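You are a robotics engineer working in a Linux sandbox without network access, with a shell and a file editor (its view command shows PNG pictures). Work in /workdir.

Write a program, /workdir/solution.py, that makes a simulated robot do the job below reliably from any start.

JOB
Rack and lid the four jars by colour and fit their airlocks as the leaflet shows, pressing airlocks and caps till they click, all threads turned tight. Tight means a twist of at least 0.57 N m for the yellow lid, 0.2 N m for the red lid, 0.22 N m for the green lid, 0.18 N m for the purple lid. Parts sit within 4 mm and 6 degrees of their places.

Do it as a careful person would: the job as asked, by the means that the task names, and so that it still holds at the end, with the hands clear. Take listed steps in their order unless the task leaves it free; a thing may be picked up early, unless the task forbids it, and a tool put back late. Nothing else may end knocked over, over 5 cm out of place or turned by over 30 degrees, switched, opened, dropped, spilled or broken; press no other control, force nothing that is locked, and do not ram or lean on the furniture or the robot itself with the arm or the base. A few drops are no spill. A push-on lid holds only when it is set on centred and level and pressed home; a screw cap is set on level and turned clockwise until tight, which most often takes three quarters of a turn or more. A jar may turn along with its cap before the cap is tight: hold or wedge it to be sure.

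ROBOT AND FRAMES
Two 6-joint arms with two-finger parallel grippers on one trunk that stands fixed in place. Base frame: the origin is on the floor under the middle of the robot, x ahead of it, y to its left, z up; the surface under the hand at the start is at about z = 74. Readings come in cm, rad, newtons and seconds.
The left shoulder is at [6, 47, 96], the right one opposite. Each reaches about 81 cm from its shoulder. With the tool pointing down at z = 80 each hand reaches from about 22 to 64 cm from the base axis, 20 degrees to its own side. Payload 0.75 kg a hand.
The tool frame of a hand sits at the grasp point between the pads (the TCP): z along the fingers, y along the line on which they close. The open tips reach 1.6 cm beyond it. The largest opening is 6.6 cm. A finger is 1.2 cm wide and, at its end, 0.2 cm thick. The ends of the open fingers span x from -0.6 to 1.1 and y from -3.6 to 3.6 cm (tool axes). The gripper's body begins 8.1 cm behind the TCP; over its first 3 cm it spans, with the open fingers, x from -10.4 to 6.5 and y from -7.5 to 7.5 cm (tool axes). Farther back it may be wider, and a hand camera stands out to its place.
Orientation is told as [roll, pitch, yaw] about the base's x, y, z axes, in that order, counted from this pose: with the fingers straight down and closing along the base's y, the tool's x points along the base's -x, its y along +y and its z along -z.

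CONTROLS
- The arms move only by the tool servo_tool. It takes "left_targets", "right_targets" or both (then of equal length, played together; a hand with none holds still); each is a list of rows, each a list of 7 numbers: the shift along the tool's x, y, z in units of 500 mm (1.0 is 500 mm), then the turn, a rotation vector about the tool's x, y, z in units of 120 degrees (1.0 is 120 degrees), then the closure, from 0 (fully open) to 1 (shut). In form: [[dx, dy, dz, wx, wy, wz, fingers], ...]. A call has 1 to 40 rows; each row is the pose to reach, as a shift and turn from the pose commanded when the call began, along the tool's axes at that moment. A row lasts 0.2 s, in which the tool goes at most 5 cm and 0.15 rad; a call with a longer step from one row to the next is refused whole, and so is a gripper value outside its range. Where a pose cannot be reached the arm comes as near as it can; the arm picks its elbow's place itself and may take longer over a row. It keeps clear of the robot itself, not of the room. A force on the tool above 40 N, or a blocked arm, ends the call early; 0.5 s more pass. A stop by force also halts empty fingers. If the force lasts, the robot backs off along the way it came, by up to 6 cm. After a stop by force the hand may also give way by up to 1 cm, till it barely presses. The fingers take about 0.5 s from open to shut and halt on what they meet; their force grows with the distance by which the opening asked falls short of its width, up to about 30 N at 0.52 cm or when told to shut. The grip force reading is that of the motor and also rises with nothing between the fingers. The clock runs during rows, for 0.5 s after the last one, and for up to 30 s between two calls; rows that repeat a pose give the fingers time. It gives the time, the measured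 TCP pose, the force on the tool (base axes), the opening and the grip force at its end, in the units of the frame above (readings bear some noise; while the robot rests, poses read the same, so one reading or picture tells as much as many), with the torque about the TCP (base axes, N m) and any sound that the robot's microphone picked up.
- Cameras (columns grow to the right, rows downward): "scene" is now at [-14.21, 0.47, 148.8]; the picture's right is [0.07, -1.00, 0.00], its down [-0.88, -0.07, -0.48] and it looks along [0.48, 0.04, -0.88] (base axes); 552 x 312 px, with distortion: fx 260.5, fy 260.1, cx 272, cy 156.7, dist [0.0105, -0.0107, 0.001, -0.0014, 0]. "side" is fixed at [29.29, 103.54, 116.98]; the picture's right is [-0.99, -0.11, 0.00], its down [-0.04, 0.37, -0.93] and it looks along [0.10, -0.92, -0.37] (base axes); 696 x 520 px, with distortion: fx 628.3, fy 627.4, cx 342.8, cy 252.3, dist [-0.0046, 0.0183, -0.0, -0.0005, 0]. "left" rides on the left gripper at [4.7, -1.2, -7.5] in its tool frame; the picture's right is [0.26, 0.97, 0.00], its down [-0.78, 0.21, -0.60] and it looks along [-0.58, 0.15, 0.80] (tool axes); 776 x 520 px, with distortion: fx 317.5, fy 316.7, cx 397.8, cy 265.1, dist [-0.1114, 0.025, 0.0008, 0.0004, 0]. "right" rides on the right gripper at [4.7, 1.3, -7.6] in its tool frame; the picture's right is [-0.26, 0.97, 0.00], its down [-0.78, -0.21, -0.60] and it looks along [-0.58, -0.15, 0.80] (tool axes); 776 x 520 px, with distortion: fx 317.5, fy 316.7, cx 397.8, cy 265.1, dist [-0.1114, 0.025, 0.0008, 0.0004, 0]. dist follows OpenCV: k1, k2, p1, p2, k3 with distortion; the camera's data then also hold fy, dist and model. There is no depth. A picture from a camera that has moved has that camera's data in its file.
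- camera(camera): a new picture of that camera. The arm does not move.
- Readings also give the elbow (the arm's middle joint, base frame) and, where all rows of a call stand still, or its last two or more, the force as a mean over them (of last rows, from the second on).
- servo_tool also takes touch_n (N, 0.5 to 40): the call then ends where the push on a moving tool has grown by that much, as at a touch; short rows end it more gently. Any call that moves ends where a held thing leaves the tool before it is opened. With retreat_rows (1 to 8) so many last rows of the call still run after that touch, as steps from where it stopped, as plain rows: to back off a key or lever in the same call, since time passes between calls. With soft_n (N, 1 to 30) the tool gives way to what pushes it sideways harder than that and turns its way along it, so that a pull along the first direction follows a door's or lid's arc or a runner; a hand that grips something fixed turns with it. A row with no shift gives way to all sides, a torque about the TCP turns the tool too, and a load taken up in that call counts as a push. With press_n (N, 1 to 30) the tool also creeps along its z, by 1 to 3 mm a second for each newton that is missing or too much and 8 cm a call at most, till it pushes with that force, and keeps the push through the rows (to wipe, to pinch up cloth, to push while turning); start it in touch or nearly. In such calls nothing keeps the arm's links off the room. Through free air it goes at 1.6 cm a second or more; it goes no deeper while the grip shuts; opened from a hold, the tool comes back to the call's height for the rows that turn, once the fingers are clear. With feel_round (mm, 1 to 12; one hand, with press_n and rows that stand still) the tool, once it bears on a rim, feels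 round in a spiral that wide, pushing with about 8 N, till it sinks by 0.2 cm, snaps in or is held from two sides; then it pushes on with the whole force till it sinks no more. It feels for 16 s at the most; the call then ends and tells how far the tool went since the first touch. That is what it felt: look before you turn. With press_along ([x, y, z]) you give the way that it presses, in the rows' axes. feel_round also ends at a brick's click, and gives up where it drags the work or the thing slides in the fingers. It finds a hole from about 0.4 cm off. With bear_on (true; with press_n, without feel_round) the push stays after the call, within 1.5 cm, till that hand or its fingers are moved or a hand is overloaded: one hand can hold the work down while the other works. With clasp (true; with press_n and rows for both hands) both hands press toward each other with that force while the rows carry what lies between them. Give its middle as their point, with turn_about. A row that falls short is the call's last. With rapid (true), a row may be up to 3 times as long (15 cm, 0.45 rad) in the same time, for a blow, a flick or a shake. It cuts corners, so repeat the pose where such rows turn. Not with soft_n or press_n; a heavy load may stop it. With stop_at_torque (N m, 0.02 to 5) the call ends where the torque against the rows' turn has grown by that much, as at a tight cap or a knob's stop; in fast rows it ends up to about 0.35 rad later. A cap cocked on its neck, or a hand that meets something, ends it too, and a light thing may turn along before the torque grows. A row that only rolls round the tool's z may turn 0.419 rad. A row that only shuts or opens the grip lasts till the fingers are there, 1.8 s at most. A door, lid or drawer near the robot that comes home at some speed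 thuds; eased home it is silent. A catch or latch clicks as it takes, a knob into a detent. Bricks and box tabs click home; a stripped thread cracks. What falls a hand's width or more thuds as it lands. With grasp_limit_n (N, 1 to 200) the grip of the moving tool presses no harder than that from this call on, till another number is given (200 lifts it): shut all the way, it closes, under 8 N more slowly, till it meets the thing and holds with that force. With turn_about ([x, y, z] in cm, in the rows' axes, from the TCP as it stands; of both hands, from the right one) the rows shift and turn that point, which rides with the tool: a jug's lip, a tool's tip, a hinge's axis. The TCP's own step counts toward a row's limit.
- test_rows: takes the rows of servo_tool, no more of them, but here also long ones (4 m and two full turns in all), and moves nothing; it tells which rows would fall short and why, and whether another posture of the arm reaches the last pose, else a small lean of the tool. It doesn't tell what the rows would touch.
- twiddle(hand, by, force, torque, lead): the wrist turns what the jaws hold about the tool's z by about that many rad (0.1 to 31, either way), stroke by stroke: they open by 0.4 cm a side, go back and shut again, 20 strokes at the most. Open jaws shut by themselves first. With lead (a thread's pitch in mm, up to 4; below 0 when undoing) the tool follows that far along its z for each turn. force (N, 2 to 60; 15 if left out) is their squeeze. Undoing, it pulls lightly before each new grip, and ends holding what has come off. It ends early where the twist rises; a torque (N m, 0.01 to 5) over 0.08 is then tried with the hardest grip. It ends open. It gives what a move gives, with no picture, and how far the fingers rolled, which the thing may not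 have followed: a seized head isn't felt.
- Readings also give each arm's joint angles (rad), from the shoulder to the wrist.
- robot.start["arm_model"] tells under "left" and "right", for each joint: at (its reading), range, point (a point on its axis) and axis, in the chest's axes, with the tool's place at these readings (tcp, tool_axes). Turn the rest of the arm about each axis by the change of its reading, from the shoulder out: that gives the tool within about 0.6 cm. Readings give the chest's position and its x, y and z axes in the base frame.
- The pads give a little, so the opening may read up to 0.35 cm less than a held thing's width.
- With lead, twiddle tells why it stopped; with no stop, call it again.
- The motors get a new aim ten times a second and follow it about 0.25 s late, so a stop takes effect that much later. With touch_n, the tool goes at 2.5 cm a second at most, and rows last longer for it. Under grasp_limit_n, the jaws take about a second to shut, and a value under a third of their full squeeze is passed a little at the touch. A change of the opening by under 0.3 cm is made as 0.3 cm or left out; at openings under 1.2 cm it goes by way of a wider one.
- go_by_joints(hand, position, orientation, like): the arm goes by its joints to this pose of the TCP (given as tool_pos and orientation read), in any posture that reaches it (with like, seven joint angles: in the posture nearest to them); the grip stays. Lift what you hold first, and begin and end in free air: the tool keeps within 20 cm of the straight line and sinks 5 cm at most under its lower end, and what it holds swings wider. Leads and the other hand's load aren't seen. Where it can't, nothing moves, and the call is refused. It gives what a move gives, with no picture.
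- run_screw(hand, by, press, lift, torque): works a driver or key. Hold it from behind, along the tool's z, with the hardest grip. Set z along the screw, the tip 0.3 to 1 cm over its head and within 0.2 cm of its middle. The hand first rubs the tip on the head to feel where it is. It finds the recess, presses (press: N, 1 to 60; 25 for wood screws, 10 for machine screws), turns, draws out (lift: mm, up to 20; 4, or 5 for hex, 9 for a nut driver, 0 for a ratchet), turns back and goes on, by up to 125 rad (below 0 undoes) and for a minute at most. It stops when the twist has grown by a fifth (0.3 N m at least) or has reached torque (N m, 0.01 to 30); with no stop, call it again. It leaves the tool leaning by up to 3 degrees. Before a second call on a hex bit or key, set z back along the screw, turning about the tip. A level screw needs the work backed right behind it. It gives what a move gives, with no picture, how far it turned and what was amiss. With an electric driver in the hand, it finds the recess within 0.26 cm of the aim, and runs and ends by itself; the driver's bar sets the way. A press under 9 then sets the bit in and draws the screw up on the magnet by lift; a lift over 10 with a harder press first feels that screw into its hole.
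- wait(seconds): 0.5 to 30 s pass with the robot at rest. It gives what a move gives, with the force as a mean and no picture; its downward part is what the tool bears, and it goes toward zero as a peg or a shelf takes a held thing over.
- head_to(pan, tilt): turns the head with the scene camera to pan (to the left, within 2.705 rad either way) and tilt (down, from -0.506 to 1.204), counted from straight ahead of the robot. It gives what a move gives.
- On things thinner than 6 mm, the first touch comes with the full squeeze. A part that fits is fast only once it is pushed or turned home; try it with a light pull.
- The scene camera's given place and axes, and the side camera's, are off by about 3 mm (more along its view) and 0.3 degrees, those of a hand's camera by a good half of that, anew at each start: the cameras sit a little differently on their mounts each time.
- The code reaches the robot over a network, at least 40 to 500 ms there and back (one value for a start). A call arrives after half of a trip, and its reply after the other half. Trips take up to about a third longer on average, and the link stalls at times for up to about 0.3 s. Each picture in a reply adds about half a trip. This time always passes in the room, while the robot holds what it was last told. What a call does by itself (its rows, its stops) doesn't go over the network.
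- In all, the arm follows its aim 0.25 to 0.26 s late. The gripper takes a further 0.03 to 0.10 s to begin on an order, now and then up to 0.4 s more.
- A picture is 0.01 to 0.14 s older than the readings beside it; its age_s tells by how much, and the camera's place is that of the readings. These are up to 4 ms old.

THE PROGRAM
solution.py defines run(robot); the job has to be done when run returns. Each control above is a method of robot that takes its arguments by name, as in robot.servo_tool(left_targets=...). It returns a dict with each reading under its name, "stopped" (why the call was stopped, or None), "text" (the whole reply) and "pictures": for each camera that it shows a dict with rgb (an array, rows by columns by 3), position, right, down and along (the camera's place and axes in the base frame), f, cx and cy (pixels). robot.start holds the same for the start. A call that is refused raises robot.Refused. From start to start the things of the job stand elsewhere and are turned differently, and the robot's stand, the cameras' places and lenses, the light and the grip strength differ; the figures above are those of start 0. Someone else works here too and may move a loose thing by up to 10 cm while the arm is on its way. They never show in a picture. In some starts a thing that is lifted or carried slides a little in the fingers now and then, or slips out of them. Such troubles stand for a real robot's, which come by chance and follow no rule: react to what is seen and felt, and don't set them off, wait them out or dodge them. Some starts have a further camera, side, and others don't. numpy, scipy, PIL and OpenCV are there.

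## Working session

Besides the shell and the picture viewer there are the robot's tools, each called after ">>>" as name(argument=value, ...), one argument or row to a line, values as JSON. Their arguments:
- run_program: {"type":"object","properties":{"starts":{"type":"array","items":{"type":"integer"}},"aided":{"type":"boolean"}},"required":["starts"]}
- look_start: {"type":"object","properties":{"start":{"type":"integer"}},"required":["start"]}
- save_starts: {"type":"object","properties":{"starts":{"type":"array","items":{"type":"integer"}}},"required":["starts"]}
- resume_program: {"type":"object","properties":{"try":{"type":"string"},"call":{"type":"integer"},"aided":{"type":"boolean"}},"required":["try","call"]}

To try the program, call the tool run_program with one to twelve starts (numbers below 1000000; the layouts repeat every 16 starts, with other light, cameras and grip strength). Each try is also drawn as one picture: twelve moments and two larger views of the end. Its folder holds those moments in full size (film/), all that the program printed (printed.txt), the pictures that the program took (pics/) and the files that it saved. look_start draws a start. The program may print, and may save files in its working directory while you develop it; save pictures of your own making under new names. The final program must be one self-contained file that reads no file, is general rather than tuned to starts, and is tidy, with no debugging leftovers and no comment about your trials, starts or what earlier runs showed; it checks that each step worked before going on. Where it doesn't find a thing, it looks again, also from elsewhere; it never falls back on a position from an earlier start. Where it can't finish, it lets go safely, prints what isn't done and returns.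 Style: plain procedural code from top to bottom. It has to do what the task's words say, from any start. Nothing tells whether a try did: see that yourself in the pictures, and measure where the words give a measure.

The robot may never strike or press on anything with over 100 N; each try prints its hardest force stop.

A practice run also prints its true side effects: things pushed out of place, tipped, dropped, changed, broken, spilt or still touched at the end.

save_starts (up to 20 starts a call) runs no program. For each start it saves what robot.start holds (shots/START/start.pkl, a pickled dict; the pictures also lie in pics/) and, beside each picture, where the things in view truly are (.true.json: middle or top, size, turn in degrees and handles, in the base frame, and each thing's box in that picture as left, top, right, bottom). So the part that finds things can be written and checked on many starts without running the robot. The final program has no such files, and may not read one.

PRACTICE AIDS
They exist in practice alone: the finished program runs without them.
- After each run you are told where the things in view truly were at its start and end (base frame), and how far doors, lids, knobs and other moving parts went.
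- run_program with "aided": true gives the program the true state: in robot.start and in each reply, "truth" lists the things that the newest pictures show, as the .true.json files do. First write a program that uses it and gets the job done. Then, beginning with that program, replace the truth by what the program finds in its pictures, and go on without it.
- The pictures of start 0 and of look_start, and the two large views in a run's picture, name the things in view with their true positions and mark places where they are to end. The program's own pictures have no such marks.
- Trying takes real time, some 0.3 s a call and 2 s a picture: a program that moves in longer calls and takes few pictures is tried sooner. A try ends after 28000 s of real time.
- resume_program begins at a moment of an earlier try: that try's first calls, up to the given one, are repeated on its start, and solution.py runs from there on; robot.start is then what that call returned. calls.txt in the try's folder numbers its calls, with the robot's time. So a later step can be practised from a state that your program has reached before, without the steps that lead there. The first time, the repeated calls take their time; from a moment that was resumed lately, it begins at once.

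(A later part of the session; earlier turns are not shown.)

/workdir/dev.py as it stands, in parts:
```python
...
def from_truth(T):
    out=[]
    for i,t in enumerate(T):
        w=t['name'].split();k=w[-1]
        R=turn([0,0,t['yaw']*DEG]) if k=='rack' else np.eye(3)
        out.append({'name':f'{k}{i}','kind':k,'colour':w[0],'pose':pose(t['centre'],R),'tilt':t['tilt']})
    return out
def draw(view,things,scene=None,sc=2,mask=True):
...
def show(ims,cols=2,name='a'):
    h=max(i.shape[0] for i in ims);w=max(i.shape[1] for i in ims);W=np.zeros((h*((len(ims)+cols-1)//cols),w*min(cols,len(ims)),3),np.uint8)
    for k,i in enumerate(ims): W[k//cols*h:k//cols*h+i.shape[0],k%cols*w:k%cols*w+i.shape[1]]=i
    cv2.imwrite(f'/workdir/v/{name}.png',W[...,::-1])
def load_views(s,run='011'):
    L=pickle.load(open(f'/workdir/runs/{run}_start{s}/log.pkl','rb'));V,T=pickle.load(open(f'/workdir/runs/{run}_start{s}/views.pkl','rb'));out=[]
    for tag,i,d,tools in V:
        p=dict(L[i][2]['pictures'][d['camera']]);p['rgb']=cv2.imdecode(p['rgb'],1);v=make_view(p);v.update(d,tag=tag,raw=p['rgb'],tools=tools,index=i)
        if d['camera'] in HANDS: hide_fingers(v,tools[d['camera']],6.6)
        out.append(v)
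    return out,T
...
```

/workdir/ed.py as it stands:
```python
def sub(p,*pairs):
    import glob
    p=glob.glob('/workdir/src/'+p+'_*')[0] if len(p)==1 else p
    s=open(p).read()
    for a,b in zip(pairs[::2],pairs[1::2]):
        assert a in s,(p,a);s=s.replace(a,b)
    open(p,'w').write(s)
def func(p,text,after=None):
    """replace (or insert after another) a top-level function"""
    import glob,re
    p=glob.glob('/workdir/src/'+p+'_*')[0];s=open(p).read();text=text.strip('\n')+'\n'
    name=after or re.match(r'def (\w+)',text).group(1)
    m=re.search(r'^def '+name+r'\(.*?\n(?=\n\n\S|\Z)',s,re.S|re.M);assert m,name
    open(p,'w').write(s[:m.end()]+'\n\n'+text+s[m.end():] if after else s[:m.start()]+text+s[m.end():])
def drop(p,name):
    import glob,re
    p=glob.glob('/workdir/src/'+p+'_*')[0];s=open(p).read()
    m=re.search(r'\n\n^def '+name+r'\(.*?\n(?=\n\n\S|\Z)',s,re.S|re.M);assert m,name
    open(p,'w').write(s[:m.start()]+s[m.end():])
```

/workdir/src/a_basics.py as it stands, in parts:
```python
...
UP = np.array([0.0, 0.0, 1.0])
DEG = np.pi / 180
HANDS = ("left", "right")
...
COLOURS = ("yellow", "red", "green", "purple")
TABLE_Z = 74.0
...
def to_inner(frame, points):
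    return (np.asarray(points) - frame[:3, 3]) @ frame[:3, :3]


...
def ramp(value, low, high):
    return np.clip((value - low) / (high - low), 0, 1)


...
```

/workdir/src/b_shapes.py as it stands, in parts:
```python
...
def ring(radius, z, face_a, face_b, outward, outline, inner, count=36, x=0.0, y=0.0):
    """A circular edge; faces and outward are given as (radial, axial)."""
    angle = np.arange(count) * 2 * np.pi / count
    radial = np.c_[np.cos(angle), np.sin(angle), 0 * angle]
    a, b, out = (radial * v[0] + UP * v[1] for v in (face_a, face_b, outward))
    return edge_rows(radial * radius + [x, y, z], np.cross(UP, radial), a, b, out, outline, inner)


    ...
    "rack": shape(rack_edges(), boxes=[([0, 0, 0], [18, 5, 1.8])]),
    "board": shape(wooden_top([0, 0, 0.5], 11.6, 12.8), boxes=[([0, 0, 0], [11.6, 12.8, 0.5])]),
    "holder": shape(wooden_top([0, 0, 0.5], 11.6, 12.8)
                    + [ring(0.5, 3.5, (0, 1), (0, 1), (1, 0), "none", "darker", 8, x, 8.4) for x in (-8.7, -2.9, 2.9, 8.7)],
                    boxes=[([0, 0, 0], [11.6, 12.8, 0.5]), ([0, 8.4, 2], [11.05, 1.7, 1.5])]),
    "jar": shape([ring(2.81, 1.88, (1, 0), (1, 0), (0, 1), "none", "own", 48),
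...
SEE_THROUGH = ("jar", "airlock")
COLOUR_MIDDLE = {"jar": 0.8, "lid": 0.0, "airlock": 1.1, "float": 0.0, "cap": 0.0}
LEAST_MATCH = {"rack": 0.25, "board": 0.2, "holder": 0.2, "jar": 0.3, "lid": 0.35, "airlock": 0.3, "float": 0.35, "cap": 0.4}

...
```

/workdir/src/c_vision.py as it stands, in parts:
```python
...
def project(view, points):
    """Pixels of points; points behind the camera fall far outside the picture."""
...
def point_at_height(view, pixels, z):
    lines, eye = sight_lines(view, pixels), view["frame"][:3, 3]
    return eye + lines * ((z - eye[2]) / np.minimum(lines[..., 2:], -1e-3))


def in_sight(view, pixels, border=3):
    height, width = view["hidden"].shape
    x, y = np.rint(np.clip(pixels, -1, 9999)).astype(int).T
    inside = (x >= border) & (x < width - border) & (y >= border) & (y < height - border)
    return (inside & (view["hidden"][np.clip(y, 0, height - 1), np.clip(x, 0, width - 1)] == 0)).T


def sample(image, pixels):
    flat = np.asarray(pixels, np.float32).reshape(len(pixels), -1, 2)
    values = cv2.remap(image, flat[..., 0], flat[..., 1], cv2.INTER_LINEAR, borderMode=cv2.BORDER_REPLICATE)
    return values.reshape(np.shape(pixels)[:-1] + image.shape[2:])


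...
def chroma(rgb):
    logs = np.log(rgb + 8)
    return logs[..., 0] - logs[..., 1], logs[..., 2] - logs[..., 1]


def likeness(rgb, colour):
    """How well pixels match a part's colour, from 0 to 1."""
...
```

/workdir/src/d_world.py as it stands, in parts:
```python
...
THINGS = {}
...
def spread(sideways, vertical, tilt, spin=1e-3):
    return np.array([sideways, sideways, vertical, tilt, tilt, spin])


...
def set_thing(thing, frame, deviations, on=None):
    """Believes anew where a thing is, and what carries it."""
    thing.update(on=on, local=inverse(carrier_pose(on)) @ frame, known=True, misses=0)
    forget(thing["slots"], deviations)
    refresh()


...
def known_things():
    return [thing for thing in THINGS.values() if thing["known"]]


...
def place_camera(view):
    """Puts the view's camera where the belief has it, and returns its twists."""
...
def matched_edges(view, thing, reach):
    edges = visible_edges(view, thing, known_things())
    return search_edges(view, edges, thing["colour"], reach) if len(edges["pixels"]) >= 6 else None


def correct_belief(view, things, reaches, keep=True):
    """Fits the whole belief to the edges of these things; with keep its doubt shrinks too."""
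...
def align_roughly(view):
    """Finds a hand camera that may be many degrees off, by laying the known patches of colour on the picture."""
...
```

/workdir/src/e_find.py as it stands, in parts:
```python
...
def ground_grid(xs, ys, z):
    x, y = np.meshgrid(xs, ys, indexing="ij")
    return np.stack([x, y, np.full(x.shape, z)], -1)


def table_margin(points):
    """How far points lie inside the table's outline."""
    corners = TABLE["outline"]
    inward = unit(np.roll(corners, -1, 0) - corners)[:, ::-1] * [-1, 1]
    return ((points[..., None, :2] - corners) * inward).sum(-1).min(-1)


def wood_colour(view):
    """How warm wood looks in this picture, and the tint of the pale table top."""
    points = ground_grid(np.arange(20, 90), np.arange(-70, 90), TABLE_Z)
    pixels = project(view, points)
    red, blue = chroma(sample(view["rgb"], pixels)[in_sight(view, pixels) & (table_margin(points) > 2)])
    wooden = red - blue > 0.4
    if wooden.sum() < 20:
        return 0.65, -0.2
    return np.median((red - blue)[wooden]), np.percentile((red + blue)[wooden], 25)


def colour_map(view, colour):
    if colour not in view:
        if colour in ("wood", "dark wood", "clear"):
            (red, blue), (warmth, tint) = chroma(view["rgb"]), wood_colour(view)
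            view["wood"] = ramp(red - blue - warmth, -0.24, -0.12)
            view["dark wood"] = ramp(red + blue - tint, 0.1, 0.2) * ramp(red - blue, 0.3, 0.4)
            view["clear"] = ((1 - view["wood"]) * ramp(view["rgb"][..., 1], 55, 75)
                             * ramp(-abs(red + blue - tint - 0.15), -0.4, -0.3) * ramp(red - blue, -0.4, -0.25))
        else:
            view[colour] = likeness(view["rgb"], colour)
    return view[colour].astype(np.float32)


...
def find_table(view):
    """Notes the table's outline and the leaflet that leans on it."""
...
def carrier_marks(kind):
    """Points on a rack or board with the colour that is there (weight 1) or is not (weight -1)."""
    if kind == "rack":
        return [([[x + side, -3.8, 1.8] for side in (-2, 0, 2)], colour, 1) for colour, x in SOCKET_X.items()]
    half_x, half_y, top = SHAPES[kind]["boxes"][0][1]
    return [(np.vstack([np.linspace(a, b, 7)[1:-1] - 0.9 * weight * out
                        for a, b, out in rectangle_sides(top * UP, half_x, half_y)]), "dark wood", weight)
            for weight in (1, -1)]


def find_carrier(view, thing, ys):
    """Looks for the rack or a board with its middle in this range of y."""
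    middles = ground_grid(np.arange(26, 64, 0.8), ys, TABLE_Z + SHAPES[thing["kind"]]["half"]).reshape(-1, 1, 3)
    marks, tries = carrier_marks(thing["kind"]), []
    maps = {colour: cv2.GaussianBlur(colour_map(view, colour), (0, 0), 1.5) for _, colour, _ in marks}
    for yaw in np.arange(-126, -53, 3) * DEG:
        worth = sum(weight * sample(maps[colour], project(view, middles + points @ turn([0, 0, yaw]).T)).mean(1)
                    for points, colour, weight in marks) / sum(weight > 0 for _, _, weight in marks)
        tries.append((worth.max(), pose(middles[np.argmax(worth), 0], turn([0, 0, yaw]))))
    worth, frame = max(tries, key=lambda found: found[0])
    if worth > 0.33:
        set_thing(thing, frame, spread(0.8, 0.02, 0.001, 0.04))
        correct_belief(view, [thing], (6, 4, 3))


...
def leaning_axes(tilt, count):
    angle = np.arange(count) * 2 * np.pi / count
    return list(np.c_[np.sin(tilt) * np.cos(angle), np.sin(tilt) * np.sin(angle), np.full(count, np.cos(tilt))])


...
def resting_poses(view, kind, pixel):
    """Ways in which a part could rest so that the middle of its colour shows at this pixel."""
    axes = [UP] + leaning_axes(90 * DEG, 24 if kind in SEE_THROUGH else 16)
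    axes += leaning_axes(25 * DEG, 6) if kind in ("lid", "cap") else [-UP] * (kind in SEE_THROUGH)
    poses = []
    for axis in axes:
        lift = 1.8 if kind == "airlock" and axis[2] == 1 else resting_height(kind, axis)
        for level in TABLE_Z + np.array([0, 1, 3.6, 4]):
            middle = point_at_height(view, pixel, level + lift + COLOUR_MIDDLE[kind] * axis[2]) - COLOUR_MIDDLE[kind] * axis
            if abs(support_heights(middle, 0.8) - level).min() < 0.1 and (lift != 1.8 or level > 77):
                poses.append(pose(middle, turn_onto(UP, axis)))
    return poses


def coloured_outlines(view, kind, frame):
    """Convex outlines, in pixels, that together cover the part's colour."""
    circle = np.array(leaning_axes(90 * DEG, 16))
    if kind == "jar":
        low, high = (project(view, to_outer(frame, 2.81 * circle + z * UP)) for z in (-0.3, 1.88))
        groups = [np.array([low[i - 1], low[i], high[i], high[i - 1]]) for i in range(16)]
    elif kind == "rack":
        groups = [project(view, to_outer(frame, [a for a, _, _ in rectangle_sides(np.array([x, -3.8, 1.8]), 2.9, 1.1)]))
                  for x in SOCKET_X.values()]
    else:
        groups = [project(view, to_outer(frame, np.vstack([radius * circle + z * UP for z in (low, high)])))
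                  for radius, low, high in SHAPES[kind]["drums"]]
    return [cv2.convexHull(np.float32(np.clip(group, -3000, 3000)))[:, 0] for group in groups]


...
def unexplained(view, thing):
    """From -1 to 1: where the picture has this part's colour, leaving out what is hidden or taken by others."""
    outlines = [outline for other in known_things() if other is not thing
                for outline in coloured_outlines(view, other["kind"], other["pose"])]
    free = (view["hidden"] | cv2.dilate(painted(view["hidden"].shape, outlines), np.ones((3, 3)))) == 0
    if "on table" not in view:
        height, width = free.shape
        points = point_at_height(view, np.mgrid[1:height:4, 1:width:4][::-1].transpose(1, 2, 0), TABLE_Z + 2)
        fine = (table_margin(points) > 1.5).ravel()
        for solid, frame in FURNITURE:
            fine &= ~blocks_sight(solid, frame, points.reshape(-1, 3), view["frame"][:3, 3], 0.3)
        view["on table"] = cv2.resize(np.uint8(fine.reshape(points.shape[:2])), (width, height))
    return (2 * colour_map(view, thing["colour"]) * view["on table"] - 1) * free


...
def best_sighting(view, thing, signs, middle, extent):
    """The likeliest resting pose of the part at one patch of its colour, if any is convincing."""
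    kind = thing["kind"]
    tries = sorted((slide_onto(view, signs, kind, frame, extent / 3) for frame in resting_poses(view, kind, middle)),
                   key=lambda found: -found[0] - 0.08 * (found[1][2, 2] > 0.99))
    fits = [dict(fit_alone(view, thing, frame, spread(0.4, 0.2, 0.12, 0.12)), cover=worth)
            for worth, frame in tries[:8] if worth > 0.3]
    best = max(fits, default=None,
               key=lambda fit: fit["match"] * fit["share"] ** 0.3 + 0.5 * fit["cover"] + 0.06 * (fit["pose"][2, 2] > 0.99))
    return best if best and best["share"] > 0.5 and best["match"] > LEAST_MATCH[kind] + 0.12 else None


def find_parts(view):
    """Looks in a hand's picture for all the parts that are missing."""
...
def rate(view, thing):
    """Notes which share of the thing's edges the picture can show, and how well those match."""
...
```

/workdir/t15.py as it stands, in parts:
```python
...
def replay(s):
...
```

View /workdir/v/a.png

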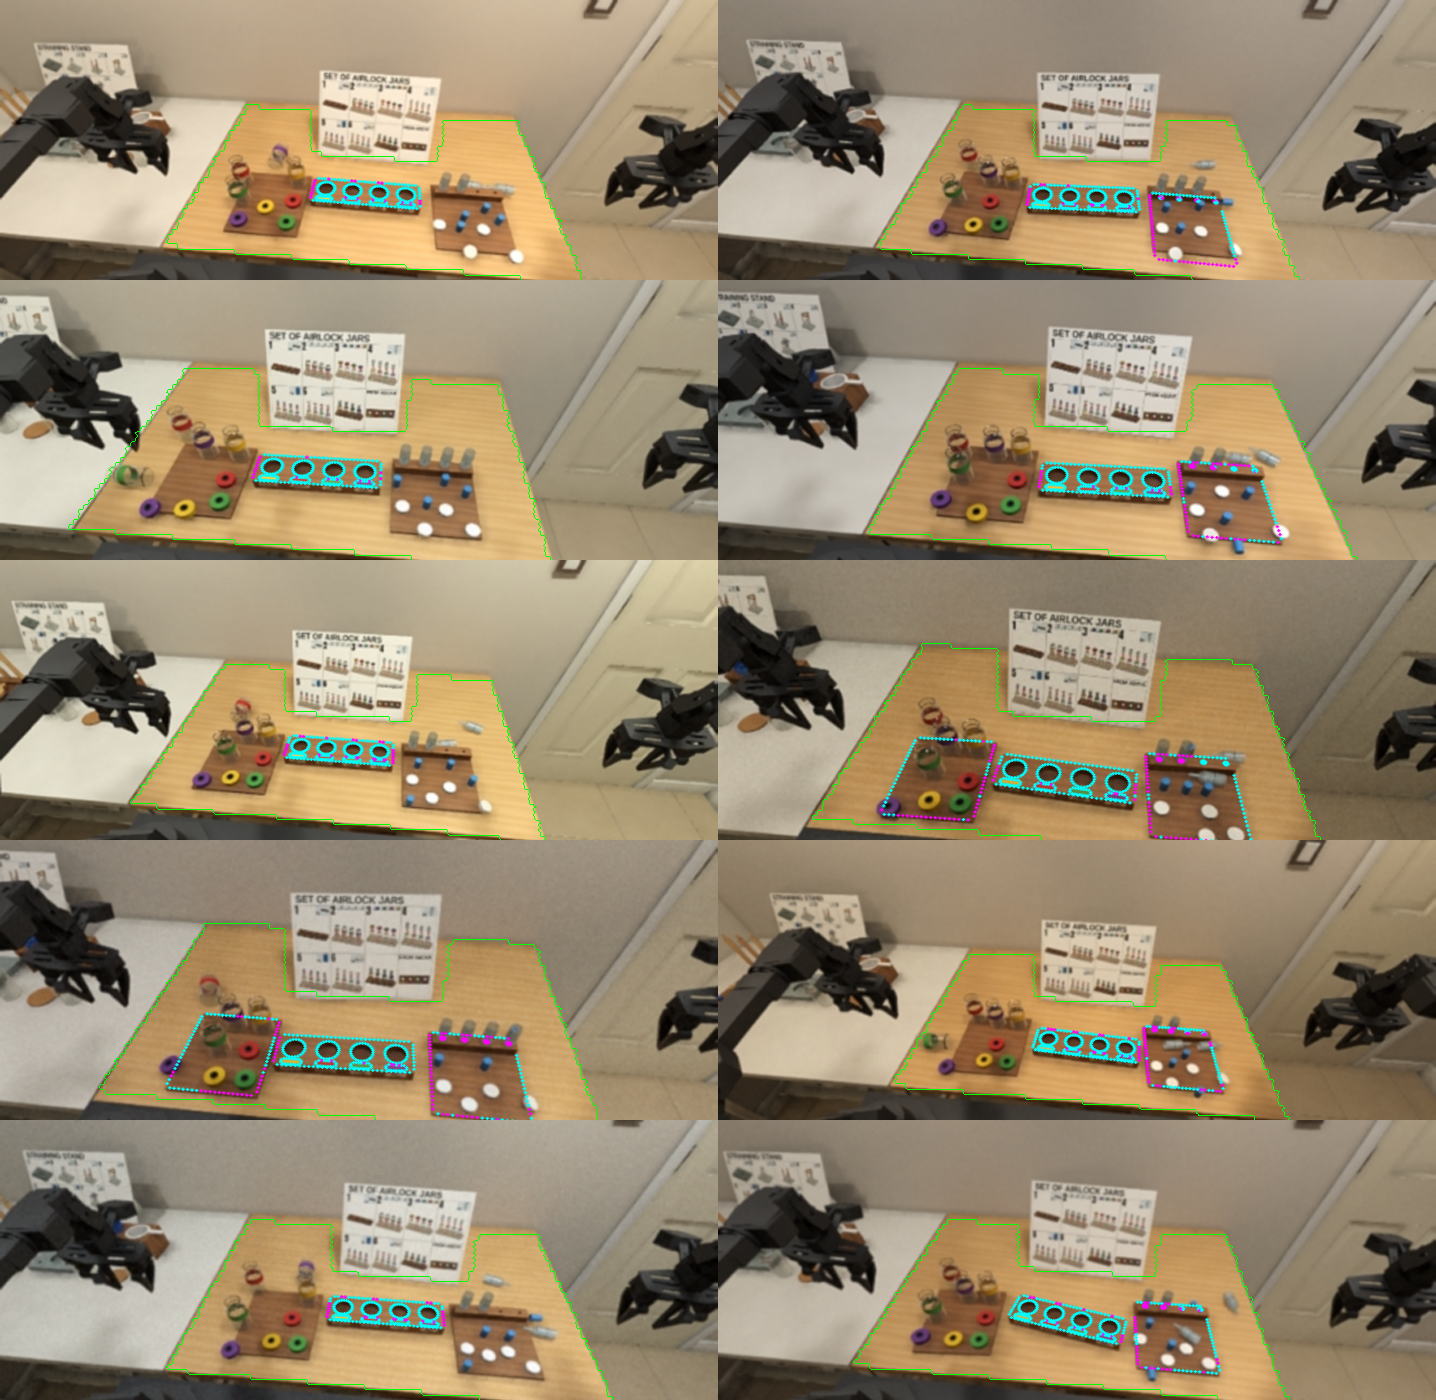

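```bash
cd /workdir && python3 - <<'E'
from ed import *
func('e','''
def wood_colour(view):
    """How warm wood looks in this picture, and the tint and the brightness of the pale table top."""
    points = ground_grid(np.arange(20, 90), np.arange(-70, 90), TABLE_Z)
    pixels = project(view, points)
    rgb = sample(view["rgb"], pixels)[in_sight(view, pixels) & (table_margin(points) > 2)]
    rgb = np.vstack([rgb[np.subtract(*chroma(rgb)) > 0.4], [215, 170, 110]])
    red, blue = chroma(rgb)
    return np.median(red - blue), np.percentile(red + blue, 25), np.percentile(rgb[:, 1], 70)
''')
sub('e','(warmth, tint) =','(warmth, tint, pale) =','''ramp(red + blue - tint, 0.1, 0.2) * ramp(red - blue, 0.3, 0.4)''','''ramp(1 - view["rgb"][..., 1] / pale, 0.2, 0.33) * ramp(red - blue, 0.3, 0.4)''',
'[::-1].transpose(1, 2, 0), TABLE_Z + 2)','[::-1].transpose(1, 2, 0), TABLE_Z)','table_margin(points) > 1.5','table_margin(points) > 1')
E
cat > t16.py <<'E'
from t15 import *
R={}
for s in (1,3,5,6,8,9,11,12,14,15):
    for v,T in replay(s):
        if v['tag']=='scene':
            find_table(v);find_carrier(v,THINGS['rack'],np.arange(-25,40,.8));y=THINGS['rack']['pose'][1,3]
            find_carrier(v,THINGS['board'],y+np.arange(20,50,.8));find_carrier(v,THINGS['holder'],y-np.arange(20,50,.8));print(s,*[t['pose'][:2,3] for t in known_things()],end=' -> ')
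        elif v['tag'] in('calib','survey'):
            if v['tag']=='calib': align_roughly(v)
            correct_belief(v,[THINGS['rack']],(14,8,4,3))
            for t in known_things()[1:]:
                e=matched_edges(v,t,20)
                if not e: continue
                for n in range(4):
                    m=(e['number']==n)&(e['score'][:,0]>.5)
                    if m.sum()>5:
                        p=point_at_height(v,e['pixels'][m]+e['normal'][m]*e['offset'][m,:1],75);R.setdefault((s,t['name'],n),[]).append(np.median(to_inner(t['pose'],p)[:,n%2]))
    print(*[np.array([np.median(R.get((s,k,n),[np.nan]))-np.median(R.get((s,k,n+2),[np.nan])) for n in (0,1)]) for k in ('board','holder')], THINGS['holder']['pose'][0,3]+np.median(R.get((s,'holder',3),[np.nan]))-THINGS['rack']['pose'][0,3]+T[0]['centre'][0])
E
python3 t16.py
```

```text
1 [49.53  3.1 ] [44.71 35.08] [ 42.1  -31.73] -> [23.56 25.82] [23.42   nan] nan
3 [47.22  2.89] [44.31 35.9 ] [ 41.24 -31.19] -> [23.26 25.76] [23.44   nan] nan
5 [47.28 16.99] [43.67 49.94] [ 43.87 -16.18] -> [23.42 25.9 ] [23.52 25.93] 31.77661404601125
6 [45.81 -2.63] [34.66 29.68] [ 44.38 -36.23] -> [23.31   nan] [23.49 25.98] 31.661032550551333
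8 [49.09 11.81] [44.32 44.94] [ 44.21 -21.18] -> [23.28 25.71] [23.47   nan] nan
9 [38.94  7.71] [38.21 40.68] [ 38.76 -25.43] -> [23.48 25.83] [23.28 25.81] 26.90913071473466
11 [39.94  8.54] [39.25 40.63] [ 38.74 -25.77] -> [23.54 25.92] [23.41 25.83] 26.744059157832506
12 [44.13  1.46] [44.18 35.16] [ 44.32 -31.03] -> [23.39 25.77] [23.44 25.9 ] 31.616585716512752
14 [49.31 -3.22] [44.33 30.04] [ 44.46 -36.48] -> [23.45   nan] [23.39 26.01] 31.643880911972726
15 [45.46  7.94] [44.04 42.04] [ 44.33 -25.45] -> [23.6  nan] [23.36 25.96] 31.73407039735979
```

```bash
cd /workdir && python3 - <<'E'
from ed import *
sub('b','11.6, 12.8','11.7, 12.9','x, 8.4)','x, 8.5)','[0, 8.4, 2]','[0, 8.5, 2]')
sub('e','''view["dark wood"] = ramp(1 - view["rgb"][..., 1] / pale, 0.2, 0.33) * ramp(red - blue, 0.3, 0.4)''','''view["pale wood"] = ramp(view["rgb"][..., 1] / pale, 0.68, 0.85) * view["wood"]''','"dark wood"','"pale wood"','np.linspace(a, b, 7)[1:-1] - 0.9 * weight * out','np.linspace(a, b, 12)[1:-1] + weight * out')
E
cat > t16.py <<'E'
from t15 import *
ims=[];SS=list(map(int,sys.argv[1:]))
def desc(t): return '%s(%.0f,%.0f,%.1f|%.0f m%.2f c%.2f)'%(t['name'][0]+t['kind'][0],*t['pose'][:3,3],np.arccos(np.clip(t['pose'][2,2],-1,1))/DEG,t['match'],t.get('cover',0))
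for s in SS:
    print('==',s)
    for v,T in replay(s):
        if v['tag']=='scene':
            find_table(v);find_carrier(v,THINGS['rack'],np.arange(-25,40,.8));y=THINGS['rack']['pose'][1,3]
            find_carrier(v,THINGS['board'],y+np.arange(20,50,.8));find_carrier(v,THINGS['holder'],y-np.arange(20,50,.8));print(*[t['pose'][:2,3] for t in known_things()]);sv=v
        elif v['tag']=='calib':
            align_roughly(v);correct_belief(v,[THINGS['rack']],(14,8,4,3))
        elif v['tag']=='survey':
            t0=time.time();correct_belief(v,known_things(),(12,6,3));had=[t['name'] for t in known_things()];t1=time.time()
            bad=[desc(t) for t in known_things() if rate(v,t)['share']>.5 and t['match']<.5]
            find_parts(v);print(v['camera'][0],'%.1f %.1f'%(t1-t0,time.time()-t1),*[desc(t) for t in known_things() if t['name'] not in had],'BAD'*bool(bad),*bad)
    print('missing',[t['name'] for t in THINGS.values() if not t['known']]);place_camera(sv);im=draw(sv,known_things()[3:],sc=3);c=(project(sv,np.array([48,THINGS['rack']['pose'][1,3],75]))*3).astype(int);ims.append(im[c[1]-170:c[1]+190,max(c[0]-560,0):c[0]+560])
show(ims,1)
E
python3 t16.py 1 3 6
```

```text
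== 1
[48.83  3.04] [44.21 35.  ] [ 44.57 -31.55]
l 0.0 0.8 yl(41,35,76.1|1 m1.00 c0.82) rl(44,27,75.8|2 m0.89 c0.83) yj(54,27,80.6|177 m0.45 c0.37) rj(53,47,80.0|177 m0.50 c0.32) 
l 0.0 0.2 gl(36,27,75.9|1 m0.88 c0.66) BAD yj(53,27,81.7|178 m0.47 c0.37)
l 0.0 0.2 BAD rj(52,46,81.6|179 m0.43 c0.32)
r 0.0 1.2 ff(39,-26,76.4|7 m0.92 c0.72) ff(43,-40,76.2|5 m0.57 c0.55) ff(44,-28,76.7|8 m0.82 c0.75) ff(48,-36,76.4|9 m0.73 c0.60) cc(39,-34,75.5|1 m0.99 c0.94) cc(40,-21,75.7|0 m1.00 c0.90) aa(58,-34,75.6|91 m0.82 c0.67) aa(53,-28,79.9|1 m0.69 c0.73) aa(53,-22,79.8|1 m0.61 c0.73) aa(57,-43,75.8|86 m0.84 c0.55) 
r 0.1 0.1 BAD yj(53,27,82.0|179 m0.45 c0.37)
r 0.1 0.1 
missing ['purple lid', 'green jar', 'purple jar', 'cap 2', 'cap 3']
== 3
[47.27  3.07] [44.34 36.11] [ 41.26 -30.92]
l 0.0 0.7 rl(44,33,75.9|1 m0.81 c0.84) gl(35,28,75.8|5 m0.84 c0.42) rj(61,45,79.5|2 m0.87 c0.32) pj(53,36,81.0|179 m0.44 c0.31) 
l 0.1 0.2 BAD pj(53,36,81.7|179 m0.37 c0.31)
l 0.0 0.2 BAD pj(53,36,81.8|179 m0.19 c0.31)
r 0.0 1.1 ff(39,-27,76.6|6 m0.97 c0.79) ff(53,-45,74.9|102 m0.78 c0.60) ff(47,-24,76.5|1 m0.81 c0.75) ff(49,-35,76.6|1 m0.83 c0.76) cc(39,-34,75.5|2 m0.99 c0.97) cc(39,-22,75.6|1 m0.99 c0.93) cc(56,-27,74.2|7 m0.54 c0.37) cc(59,-27,75.3|39 m0.56 c0.38) aa(56,-34,78.5|174 m0.46 c0.75) aa(56,-20,78.6|177 m0.48 c0.78) BAD hh(42,-31,74.5|0 m0.48 c0.00)
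r 0.1 0.3 aa(70,-39,75.6|89 m0.85 c0.80) aa(54,-33,79.9|177 m0.46 c0.43) BAD hh(42,-31,74.5|0 m0.29 c0.00) rj(61,45,79.5|1 m0.43 c0.32) pj(53,36,81.8|179 m0.01 c0.31) cc(56,-27,74.3|8 m0.02 c0.37) cc(58,-27,75.6|39 m0.08 c0.38) aa(55,-34,79.5|171 m0.13 c0.75) aa(56,-20,78.5|177 m0.02 c0.78)
r 0.1 0.1 BAD cc(56,-27,74.1|8 m0.38 c0.37) cc(59,-27,75.2|40 m0.10 c0.38) aa(56,-20,78.4|177 m0.01 c0.78) aa(54,-34,81.4|180 m0.41 c0.43)
missing ['yellow lid', 'purple lid', 'yellow jar', 'green jar', 'airlock 0']
== 6
[45.94 -2.73] [ 44.5  -36.42]
l 0.0 0.7 rl(45,22,75.8|1 m0.88 c0.69) gl(36,22,75.5|3 m0.88 c0.80) pl(36,41,75.5|3 m0.89 c0.47) yj(54,22,80.4|0 m0.78 c0.35) pj(55,30,79.8|175 m0.44 c0.34) 
l 0.0 0.1 BAD pj(54,30,81.3|178 m0.38 c0.34)
l 0.0 0.2 BAD pj(54,30,81.5|179 m0.30 c0.34)
r 0.0 0.8 ff(37,-34,76.5|1 m0.98 c0.90) ff(46,-42,76.5|1 m0.75 c0.73) cc(39,-27,75.5|1 m1.00 c0.92) cc(35,-48,74.6|5 m0.99 c0.61) cc(60,-41,75.2|30 m0.67 c0.67) cc(46,-35,75.5|1 m0.99 c0.89) aa(53,-33,79.8|1 m0.72 c0.73) aa(53,-27,79.7|0 m0.67 c0.73) aa(60,-41,75.6|90 m0.87 c0.55) 
r 0.1 0.2 ff(46,-26,76.5|1 m0.80 c0.71) aa(62,-50,75.8|88 m0.91 c0.59) 
r 0.1 0.0 
missing ['board', 'yellow lid', 'red jar', 'green jar', 'float 3']
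```

```bash
cd /workdir && cat > t14.py <<'E'
from dev import *
ims=[]
for s,k in ((1,0),(3,1)):
    V,T=load_views(s);v=[v for v in V if v['tag']=='survey' and v['camera']=='left'][k];ims.append(draw(v,[t for t in from_truth(T) if not t['tilt']],sc=1)[:380])
    ims.append((np.max([likeness(v['rgb'],c) for c in COLOURS],0)[:380,:,None]*[255,255,255]).astype(np.uint8))
for s in (3,6):
    V,T=load_views(s);v=V[0];ims.append(cv2.resize((colour_map(v,'pale wood')[40:250,100:480,None]*[255,255,255]).astype(np.uint8),None,fx=2,fy=1.8))
show(ims,2)
E
python3 t14.py
```

```text
(no output)
```

View /workdir/v/a.png

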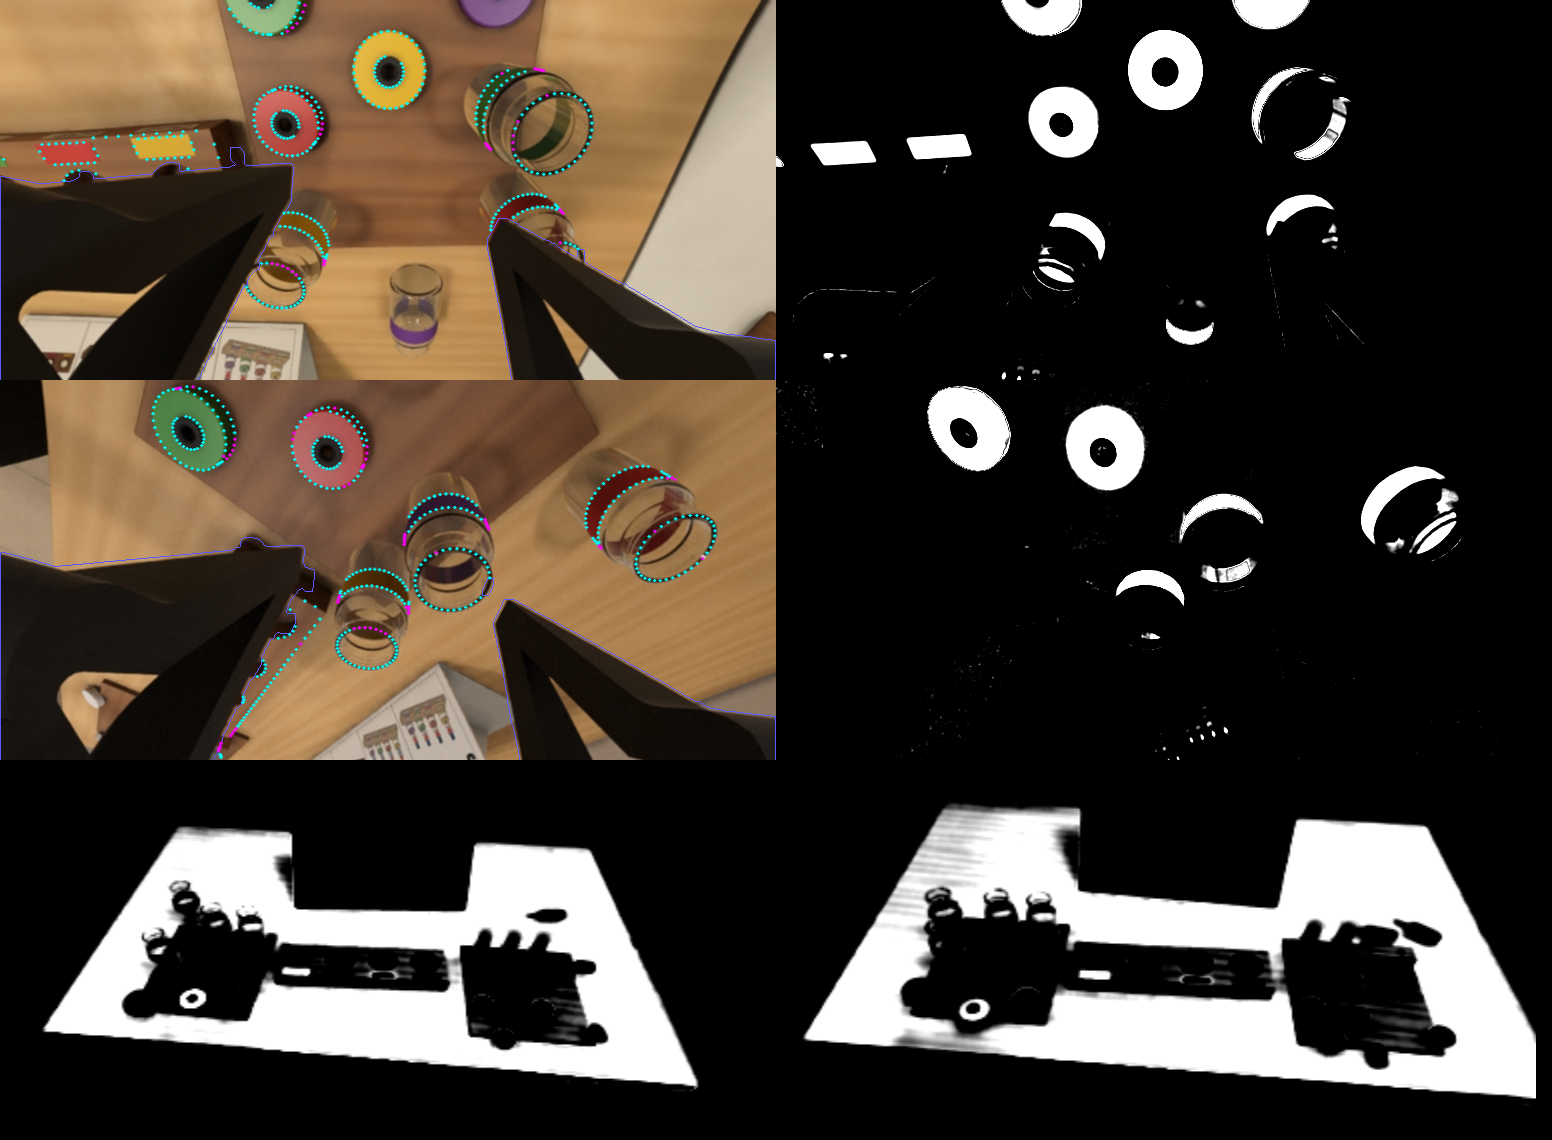

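```bash
cd /workdir && python3 - <<'E'
from ed import *
sub('e','''        groups = [np.array([low[i - 1], low[i], high[i], high[i - 1]]) for i in range(16)]
''','''        facing = (circle + np.roll(circle, 1, 0)) @ to_inner(frame, view["frame"][:3, 3]) / 2
        groups = [np.array([low[i - 1], low[i], high[i], high[i - 1]]) for i in range(16)
                  if facing[i] >= min(2.8, facing.max())]
''','''    axes += leaning_axes(25 * DEG, 6) if kind in ("lid", "cap") else [-UP] * (kind in SEE_THROUGH)
''','''    axes += leaning_axes(25 * DEG, 6 * (kind in ("lid", "cap")))
''','angle = np.arange(count) * 2 * np.pi / count\n    return list','angle = np.linspace(0, 2 * np.pi, count, endpoint=False)\n    return list',
'+ weight * out','+ 1.5 * weight * out','''    if worth > 0.33:
        set_thing(thing, frame, spread(0.8, 0.02, 0.001, 0.04))
        correct_belief(view, [thing], (6, 4, 3))
''','''    if worth > 0.25:
        set_thing(thing, frame, spread(0.8, 0.02, 0.001, 0.04))
        if thing["kind"] == "rack" or view["camera"] in HANDS:
            correct_belief(view, [thing], (8, 4, 3))
''','LEAST_MATCH[kind] + 0.12','SURE_MATCH[kind]')
sub('b','LEAST_MATCH = {"rack": 0.25, "board": 0.2, "holder": 0.2, "jar": 0.3, "lid": 0.35, "airlock": 0.3, "float": 0.35, "cap": 0.4}','SURE_MATCH = {"rack": 0.5, "board": 0.4, "holder": 0.4, "jar": 0.52, "lid": 0.62, "airlock": 0.5, "float": 0.55, "cap": 0.78}')
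E
python3 t16.py 1 3 5 6 8 9 11 12 14 15 | grep -v '^[lr] 0.. 0.. $' | sed -E 's/ c0\.[0-9]+//g; s/m0\./m/g'
```

```text
== 1
[49.13  2.98] [43.6  34.98] [ 43.6  -31.42]
l 0.0 0.9 yl(41,36,76.1|1 m1.00) rl(45,27,75.8|2 m89) yj(53,27,80.5|1 m81) 
l 0.0 0.3 gl(36,27,75.9|1 m88) pj(65,38,76.8|91 m55) 
l 0.0 0.2 rj(52,46,80.4|0 m86) 
r 0.0 1.2 ff(39,-26,76.4|7 m92) ff(43,-39,76.2|5 m57) ff(43,-28,76.7|8 m82) ff(47,-36,76.4|9 m74) cc(39,-34,75.5|1 m99) cc(40,-21,75.7|0 m1.00) aa(58,-34,75.6|91 m80) aa(53,-28,79.9|1 m69) aa(53,-22,79.8|1 m60) aa(57,-43,75.8|86 m84) 
r 0.1 0.1 BAD rj(52,46,80.4|0 m41) pj(66,38,76.7|91 m41)
missing ['purple lid', 'green jar', 'cap 2', 'cap 3']
== 3
[46.92  2.95] [42.8  35.75] [ 42.8  -30.65]
l 0.0 0.6 rl(43,33,75.9|1 m82) gl(35,28,75.8|5 m84) yj(52,28,80.4|1 m81) rj(61,45,79.4|2 m86) pj(53,35,80.4|1 m78) 
r 0.0 1.1 ff(38,-27,76.7|7 m93) ff(52,-45,74.8|84 m76) ff(46,-24,76.5|1 m81) ff(48,-35,76.6|1 m84) cc(39,-34,75.5|2 m99) cc(38,-22,75.6|1 m99) aa(52,-34,79.8|0 m63) aa(52,-28,79.8|1 m69) aa(52,-22,79.7|0 m66) 
r 0.1 0.3 aa(69,-39,75.6|89 m86) BAD rj(61,45,79.5|1 m43)
missing ['yellow lid', 'purple lid', 'green jar', 'cap 2', 'cap 3']
== 5
[48.   16.89] [43.6  49.69] [ 43.6  -15.91]
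l 0.0 0.7 rl(43,43,75.8|2 m89) pl(32,60,75.8|18 m90) rj(61,62,79.4|1 m82) gj(41,70,76.7|90 m58) pj(53,52,80.5|2 m74) 
l 0.1 0.2 yj(53,42,80.4|0 m83) 
r 0.0 1.2 ff(45,-25,76.5|0 m66) ff(40,-14,76.7|5 m74) ff(49,-19,76.7|0 m93) ff(47,-5,75.8|5 m84) cc(39,-19,75.6|0 m1.00) cc(39,-7,75.7|1 m1.00) aa(53,-25,79.7|0 m60) aa(53,-13,79.9|1 m73) aa(53,-19,79.8|1 m69) aa(53,-7,79.8|1 m62) BAD hh(43,-16,74.5|0 m38)
r 0.2 0.2 cc(33,-13,75.8|0 m97) BAD gj(41,70,76.7|91 m49)
missing ['yellow lid', 'green lid', 'cap 3']
== 6
[46.19 -2.67] [44.4  30.13] [ 43.6  -36.27]
l 0.0 0.7 rl(45,22,75.8|2 m89) gl(36,22,75.6|4 m86) pl(36,41,75.8|4 m91) yj(54,22,80.5|0 m81) gj(45,38,80.3|1 m79) pj(54,30,80.5|2 m79) 
l 0.1 0.2 BAD hh(44,-37,74.5|0 m50)
l 0.0 0.2 rj(53,41,80.7|1 m74) 
r 0.0 0.9 ff(37,-34,76.4|2 m97) ff(46,-42,76.5|1 m74) cc(39,-27,75.5|1 m1.00) cc(35,-47,75.6|1 m1.00) cc(46,-35,75.5|1 m99) aa(53,-33,79.8|1 m72) aa(60,-41,75.5|89 m86) BAD hh(44,-36,74.5|0 m15)
r 0.1 0.5 ff(46,-26,76.5|1 m79) cc(32,-30,76.3|2 m98) aa(62,-50,75.8|88 m93) aa(53,-27,79.8|0 m59) BAD hh(44,-36,74.5|0 m17)
r 0.1 0.0 BAD ff(46,-42,76.6|1 m50)
missing ['yellow lid', 'float 3']
== 8
[49.4  11.79] [43.6  44.59] [ 43.6  -21.01]
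l 0.0 0.6 rl(44,37,75.8|3 m82) pj(53,45,80.4|0 m82) 
l 0.0 0.3 yj(53,37,80.5|1 m82) rj(67,52,76.8|92 m55) 
r 0.0 1.2 ff(48,-25,76.5|6 m75) ff(47,-14,76.5|1 m69) cc(39,-24,75.6|0 m1.00) cc(41,-12,75.6|1 m1.00) aa(57,-23,75.3|87 m82) aa(53,-18,79.8|1 m71) aa(53,-12,79.7|1 m58) 
r 0.1 0.3 ff(32,-11,75.9|4 m83) aa(68,-34,75.7|89 m90) BAD rj(67,52,76.8|91 m49)
missing ['yellow lid', 'green lid', 'purple lid', 'green jar', 'float 3', 'cap 2', 'cap 3']
== 9
[39.38  7.67] [38.   40.47] [ 38.   -25.13]
l 0.0 0.8 yl(30,40,76.1|0 m1.00) rl(37,32,75.8|1 m85) gl(30,32,75.5|2 m84) pl(27,50,75.9|3 m94) yj(48,33,80.5|0 m80) rj(56,47,79.5|0 m81) pj(48,40,80.5|3 m75) 
r 0.0 1.3 ff(40,-29,76.7|1 m80) ff(40,-24,76.5|0 m70) ff(40,-18,76.6|1 m74) ff(54,-26,75.4|4 m64) cc(34,-29,75.5|1 m1.00) cc(34,-17,75.6|1 m1.00) aa(44,-29,76.7|88 m90) aa(48,-23,79.9|0 m72) aa(48,-17,79.7|0 m66) 
r 0.1 0.2 BAD rj(56,47,79.5|0 m44) pj(48,40,80.5|1 m35)
r 0.1 0.3 aa(52,-35,76.3|89 m84) 
missing ['green jar', 'cap 2', 'cap 3']
== 11
[40.37  8.45] [38.8  39.65] [ 38.8  -25.95]
l 0.0 0.6 yl(30,40,76.1|0 m99) rl(39,34,75.9|0 m89) gl(30,32,75.6|3 m88) pl(33,53,76.0|16 m94) yj(48,32,80.5|0 m86) pj(48,40,80.5|3 m76) 
l 0.1 0.1 rj(61,52,76.9|92 m53) 
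r 0.0 1.1 ff(41,-28,76.6|1 m70) ff(41,-16,76.5|1 m83) cc(29,-23,75.7|1 m1.00) cc(34,-29,75.5|1 m1.00) cc(34,-17,75.6|1 m1.00) aa(48,-23,79.7|0 m63) aa(48,-17,79.6|0 m62) aa(48,-35,79.8|1 m61) BAD hh(39,-26,74.5|0 m47)
r 0.1 0.2 aa(48,-29,79.9|0 m82) BAD rj(61,52,76.9|92 m49) pj(48,40,80.5|1 m31)
r 0.1 0.1 ff(54,-38,75.5|3 m58) BAD aa(48,-35,79.8|1 m48)
missing ['green jar', 'float 3', 'cap 3']
== 12
[44.56  1.35] [43.6  34.95] [ 43.6  -31.45]
l 0.0 0.8 yl(36,35,76.1|0 m1.00) rl(43,33,75.9|0 m93) gl(36,27,75.5|4 m88) yj(53,27,80.4|1 m85) gj(41,55,76.7|89 m65) pj(53,35,80.4|2 m77) 
l 0.1 0.1 rj(55,43,80.5|1 m80) 
r 0.0 1.0 ff(40,-27,76.7|15 m91) ff(44,-32,76.5|4 m62) ff(60,-31,75.0|96 m91) cc(33,-27,75.6|1 m1.00) cc(36,-43,75.3|28 m99) cc(39,-34,75.6|2 m1.00) cc(39,-22,75.6|2 m1.00) aa(48,-30,76.5|89 m89) aa(49,-42,76.3|88 m55) aa(53,-28,79.7|1 m72) aa(53,-22,79.7|0 m69) 
r 0.1 0.0 BAD yj(53,27,80.5|0 m50) pj(53,35,80.5|1 m27) ff(40,-27,76.7|14 m46)
missing ['purple lid', 'float 3']
== 14
[49.93 -3.21] [44.4  29.59] [ 44.4  -36.01]
l 0.0 0.8 rl(45,26,75.7|1 m81) yj(54,22,80.4|1 m82) gj(42,41,80.5|1 m79) 
l 0.1 0.3 gl(36,22,75.9|1 m88) 
l 0.0 0.3 rj(57,41,80.4|0 m81) 
r 0.0 1.2 ff(45,-33,76.6|8 m87) ff(45,-40,76.2|9 m66) ff(54,-51,74.7|95 m90) cc(39,-39,75.5|1 m99) cc(39,-27,75.6|1 m1.00) aa(48,-50,75.5|89 m83) aa(53,-27,79.7|1 m60) aa(53,-33,79.9|1 m71) aa(69,-42,75.7|89 m90) 
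r 0.1 0.1 ff(32,-25,75.8|4 m82) 
missing ['yellow lid', 'purple lid', 'purple jar', 'cap 2', 'cap 3']
== 15
[45.95  8.27] [43.6  41.87] [ 43.6  -24.53]
l 0.0 0.7 yl(35,42,76.1|0 m1.00) rl(44,34,75.9|2 m87) gl(36,34,75.2|6 m83) pl(35,52,75.8|2 m89) yj(53,35,80.5|0 m83) rj(59,50,79.4|1 m89) gj(44,50,80.4|1 m80) pj(53,43,80.5|2 m80) 
r 0.0 1.2 ff(40,-24,76.8|5 m78) ff(47,-18,76.5|0 m79) cc(35,-22,75.6|2 m1.00) cc(40,-28,75.5|4 m99) cc(42,-14,74.7|3 m99) aa(45,-29,76.5|89 m90) aa(53,-22,79.8|1 m69) aa(54,-16,79.7|0 m64) aa(60,-46,75.6|91 m87) BAD hh(44,-25,74.5|0 m45)
r 0.1 0.2 ff(30,-18,75.0|91 m67) ff(57,-32,76.0|7 m80) BAD rj(59,50,79.5|0 m44) pj(53,43,80.5|1 m41)
missing ['cap 3']
```

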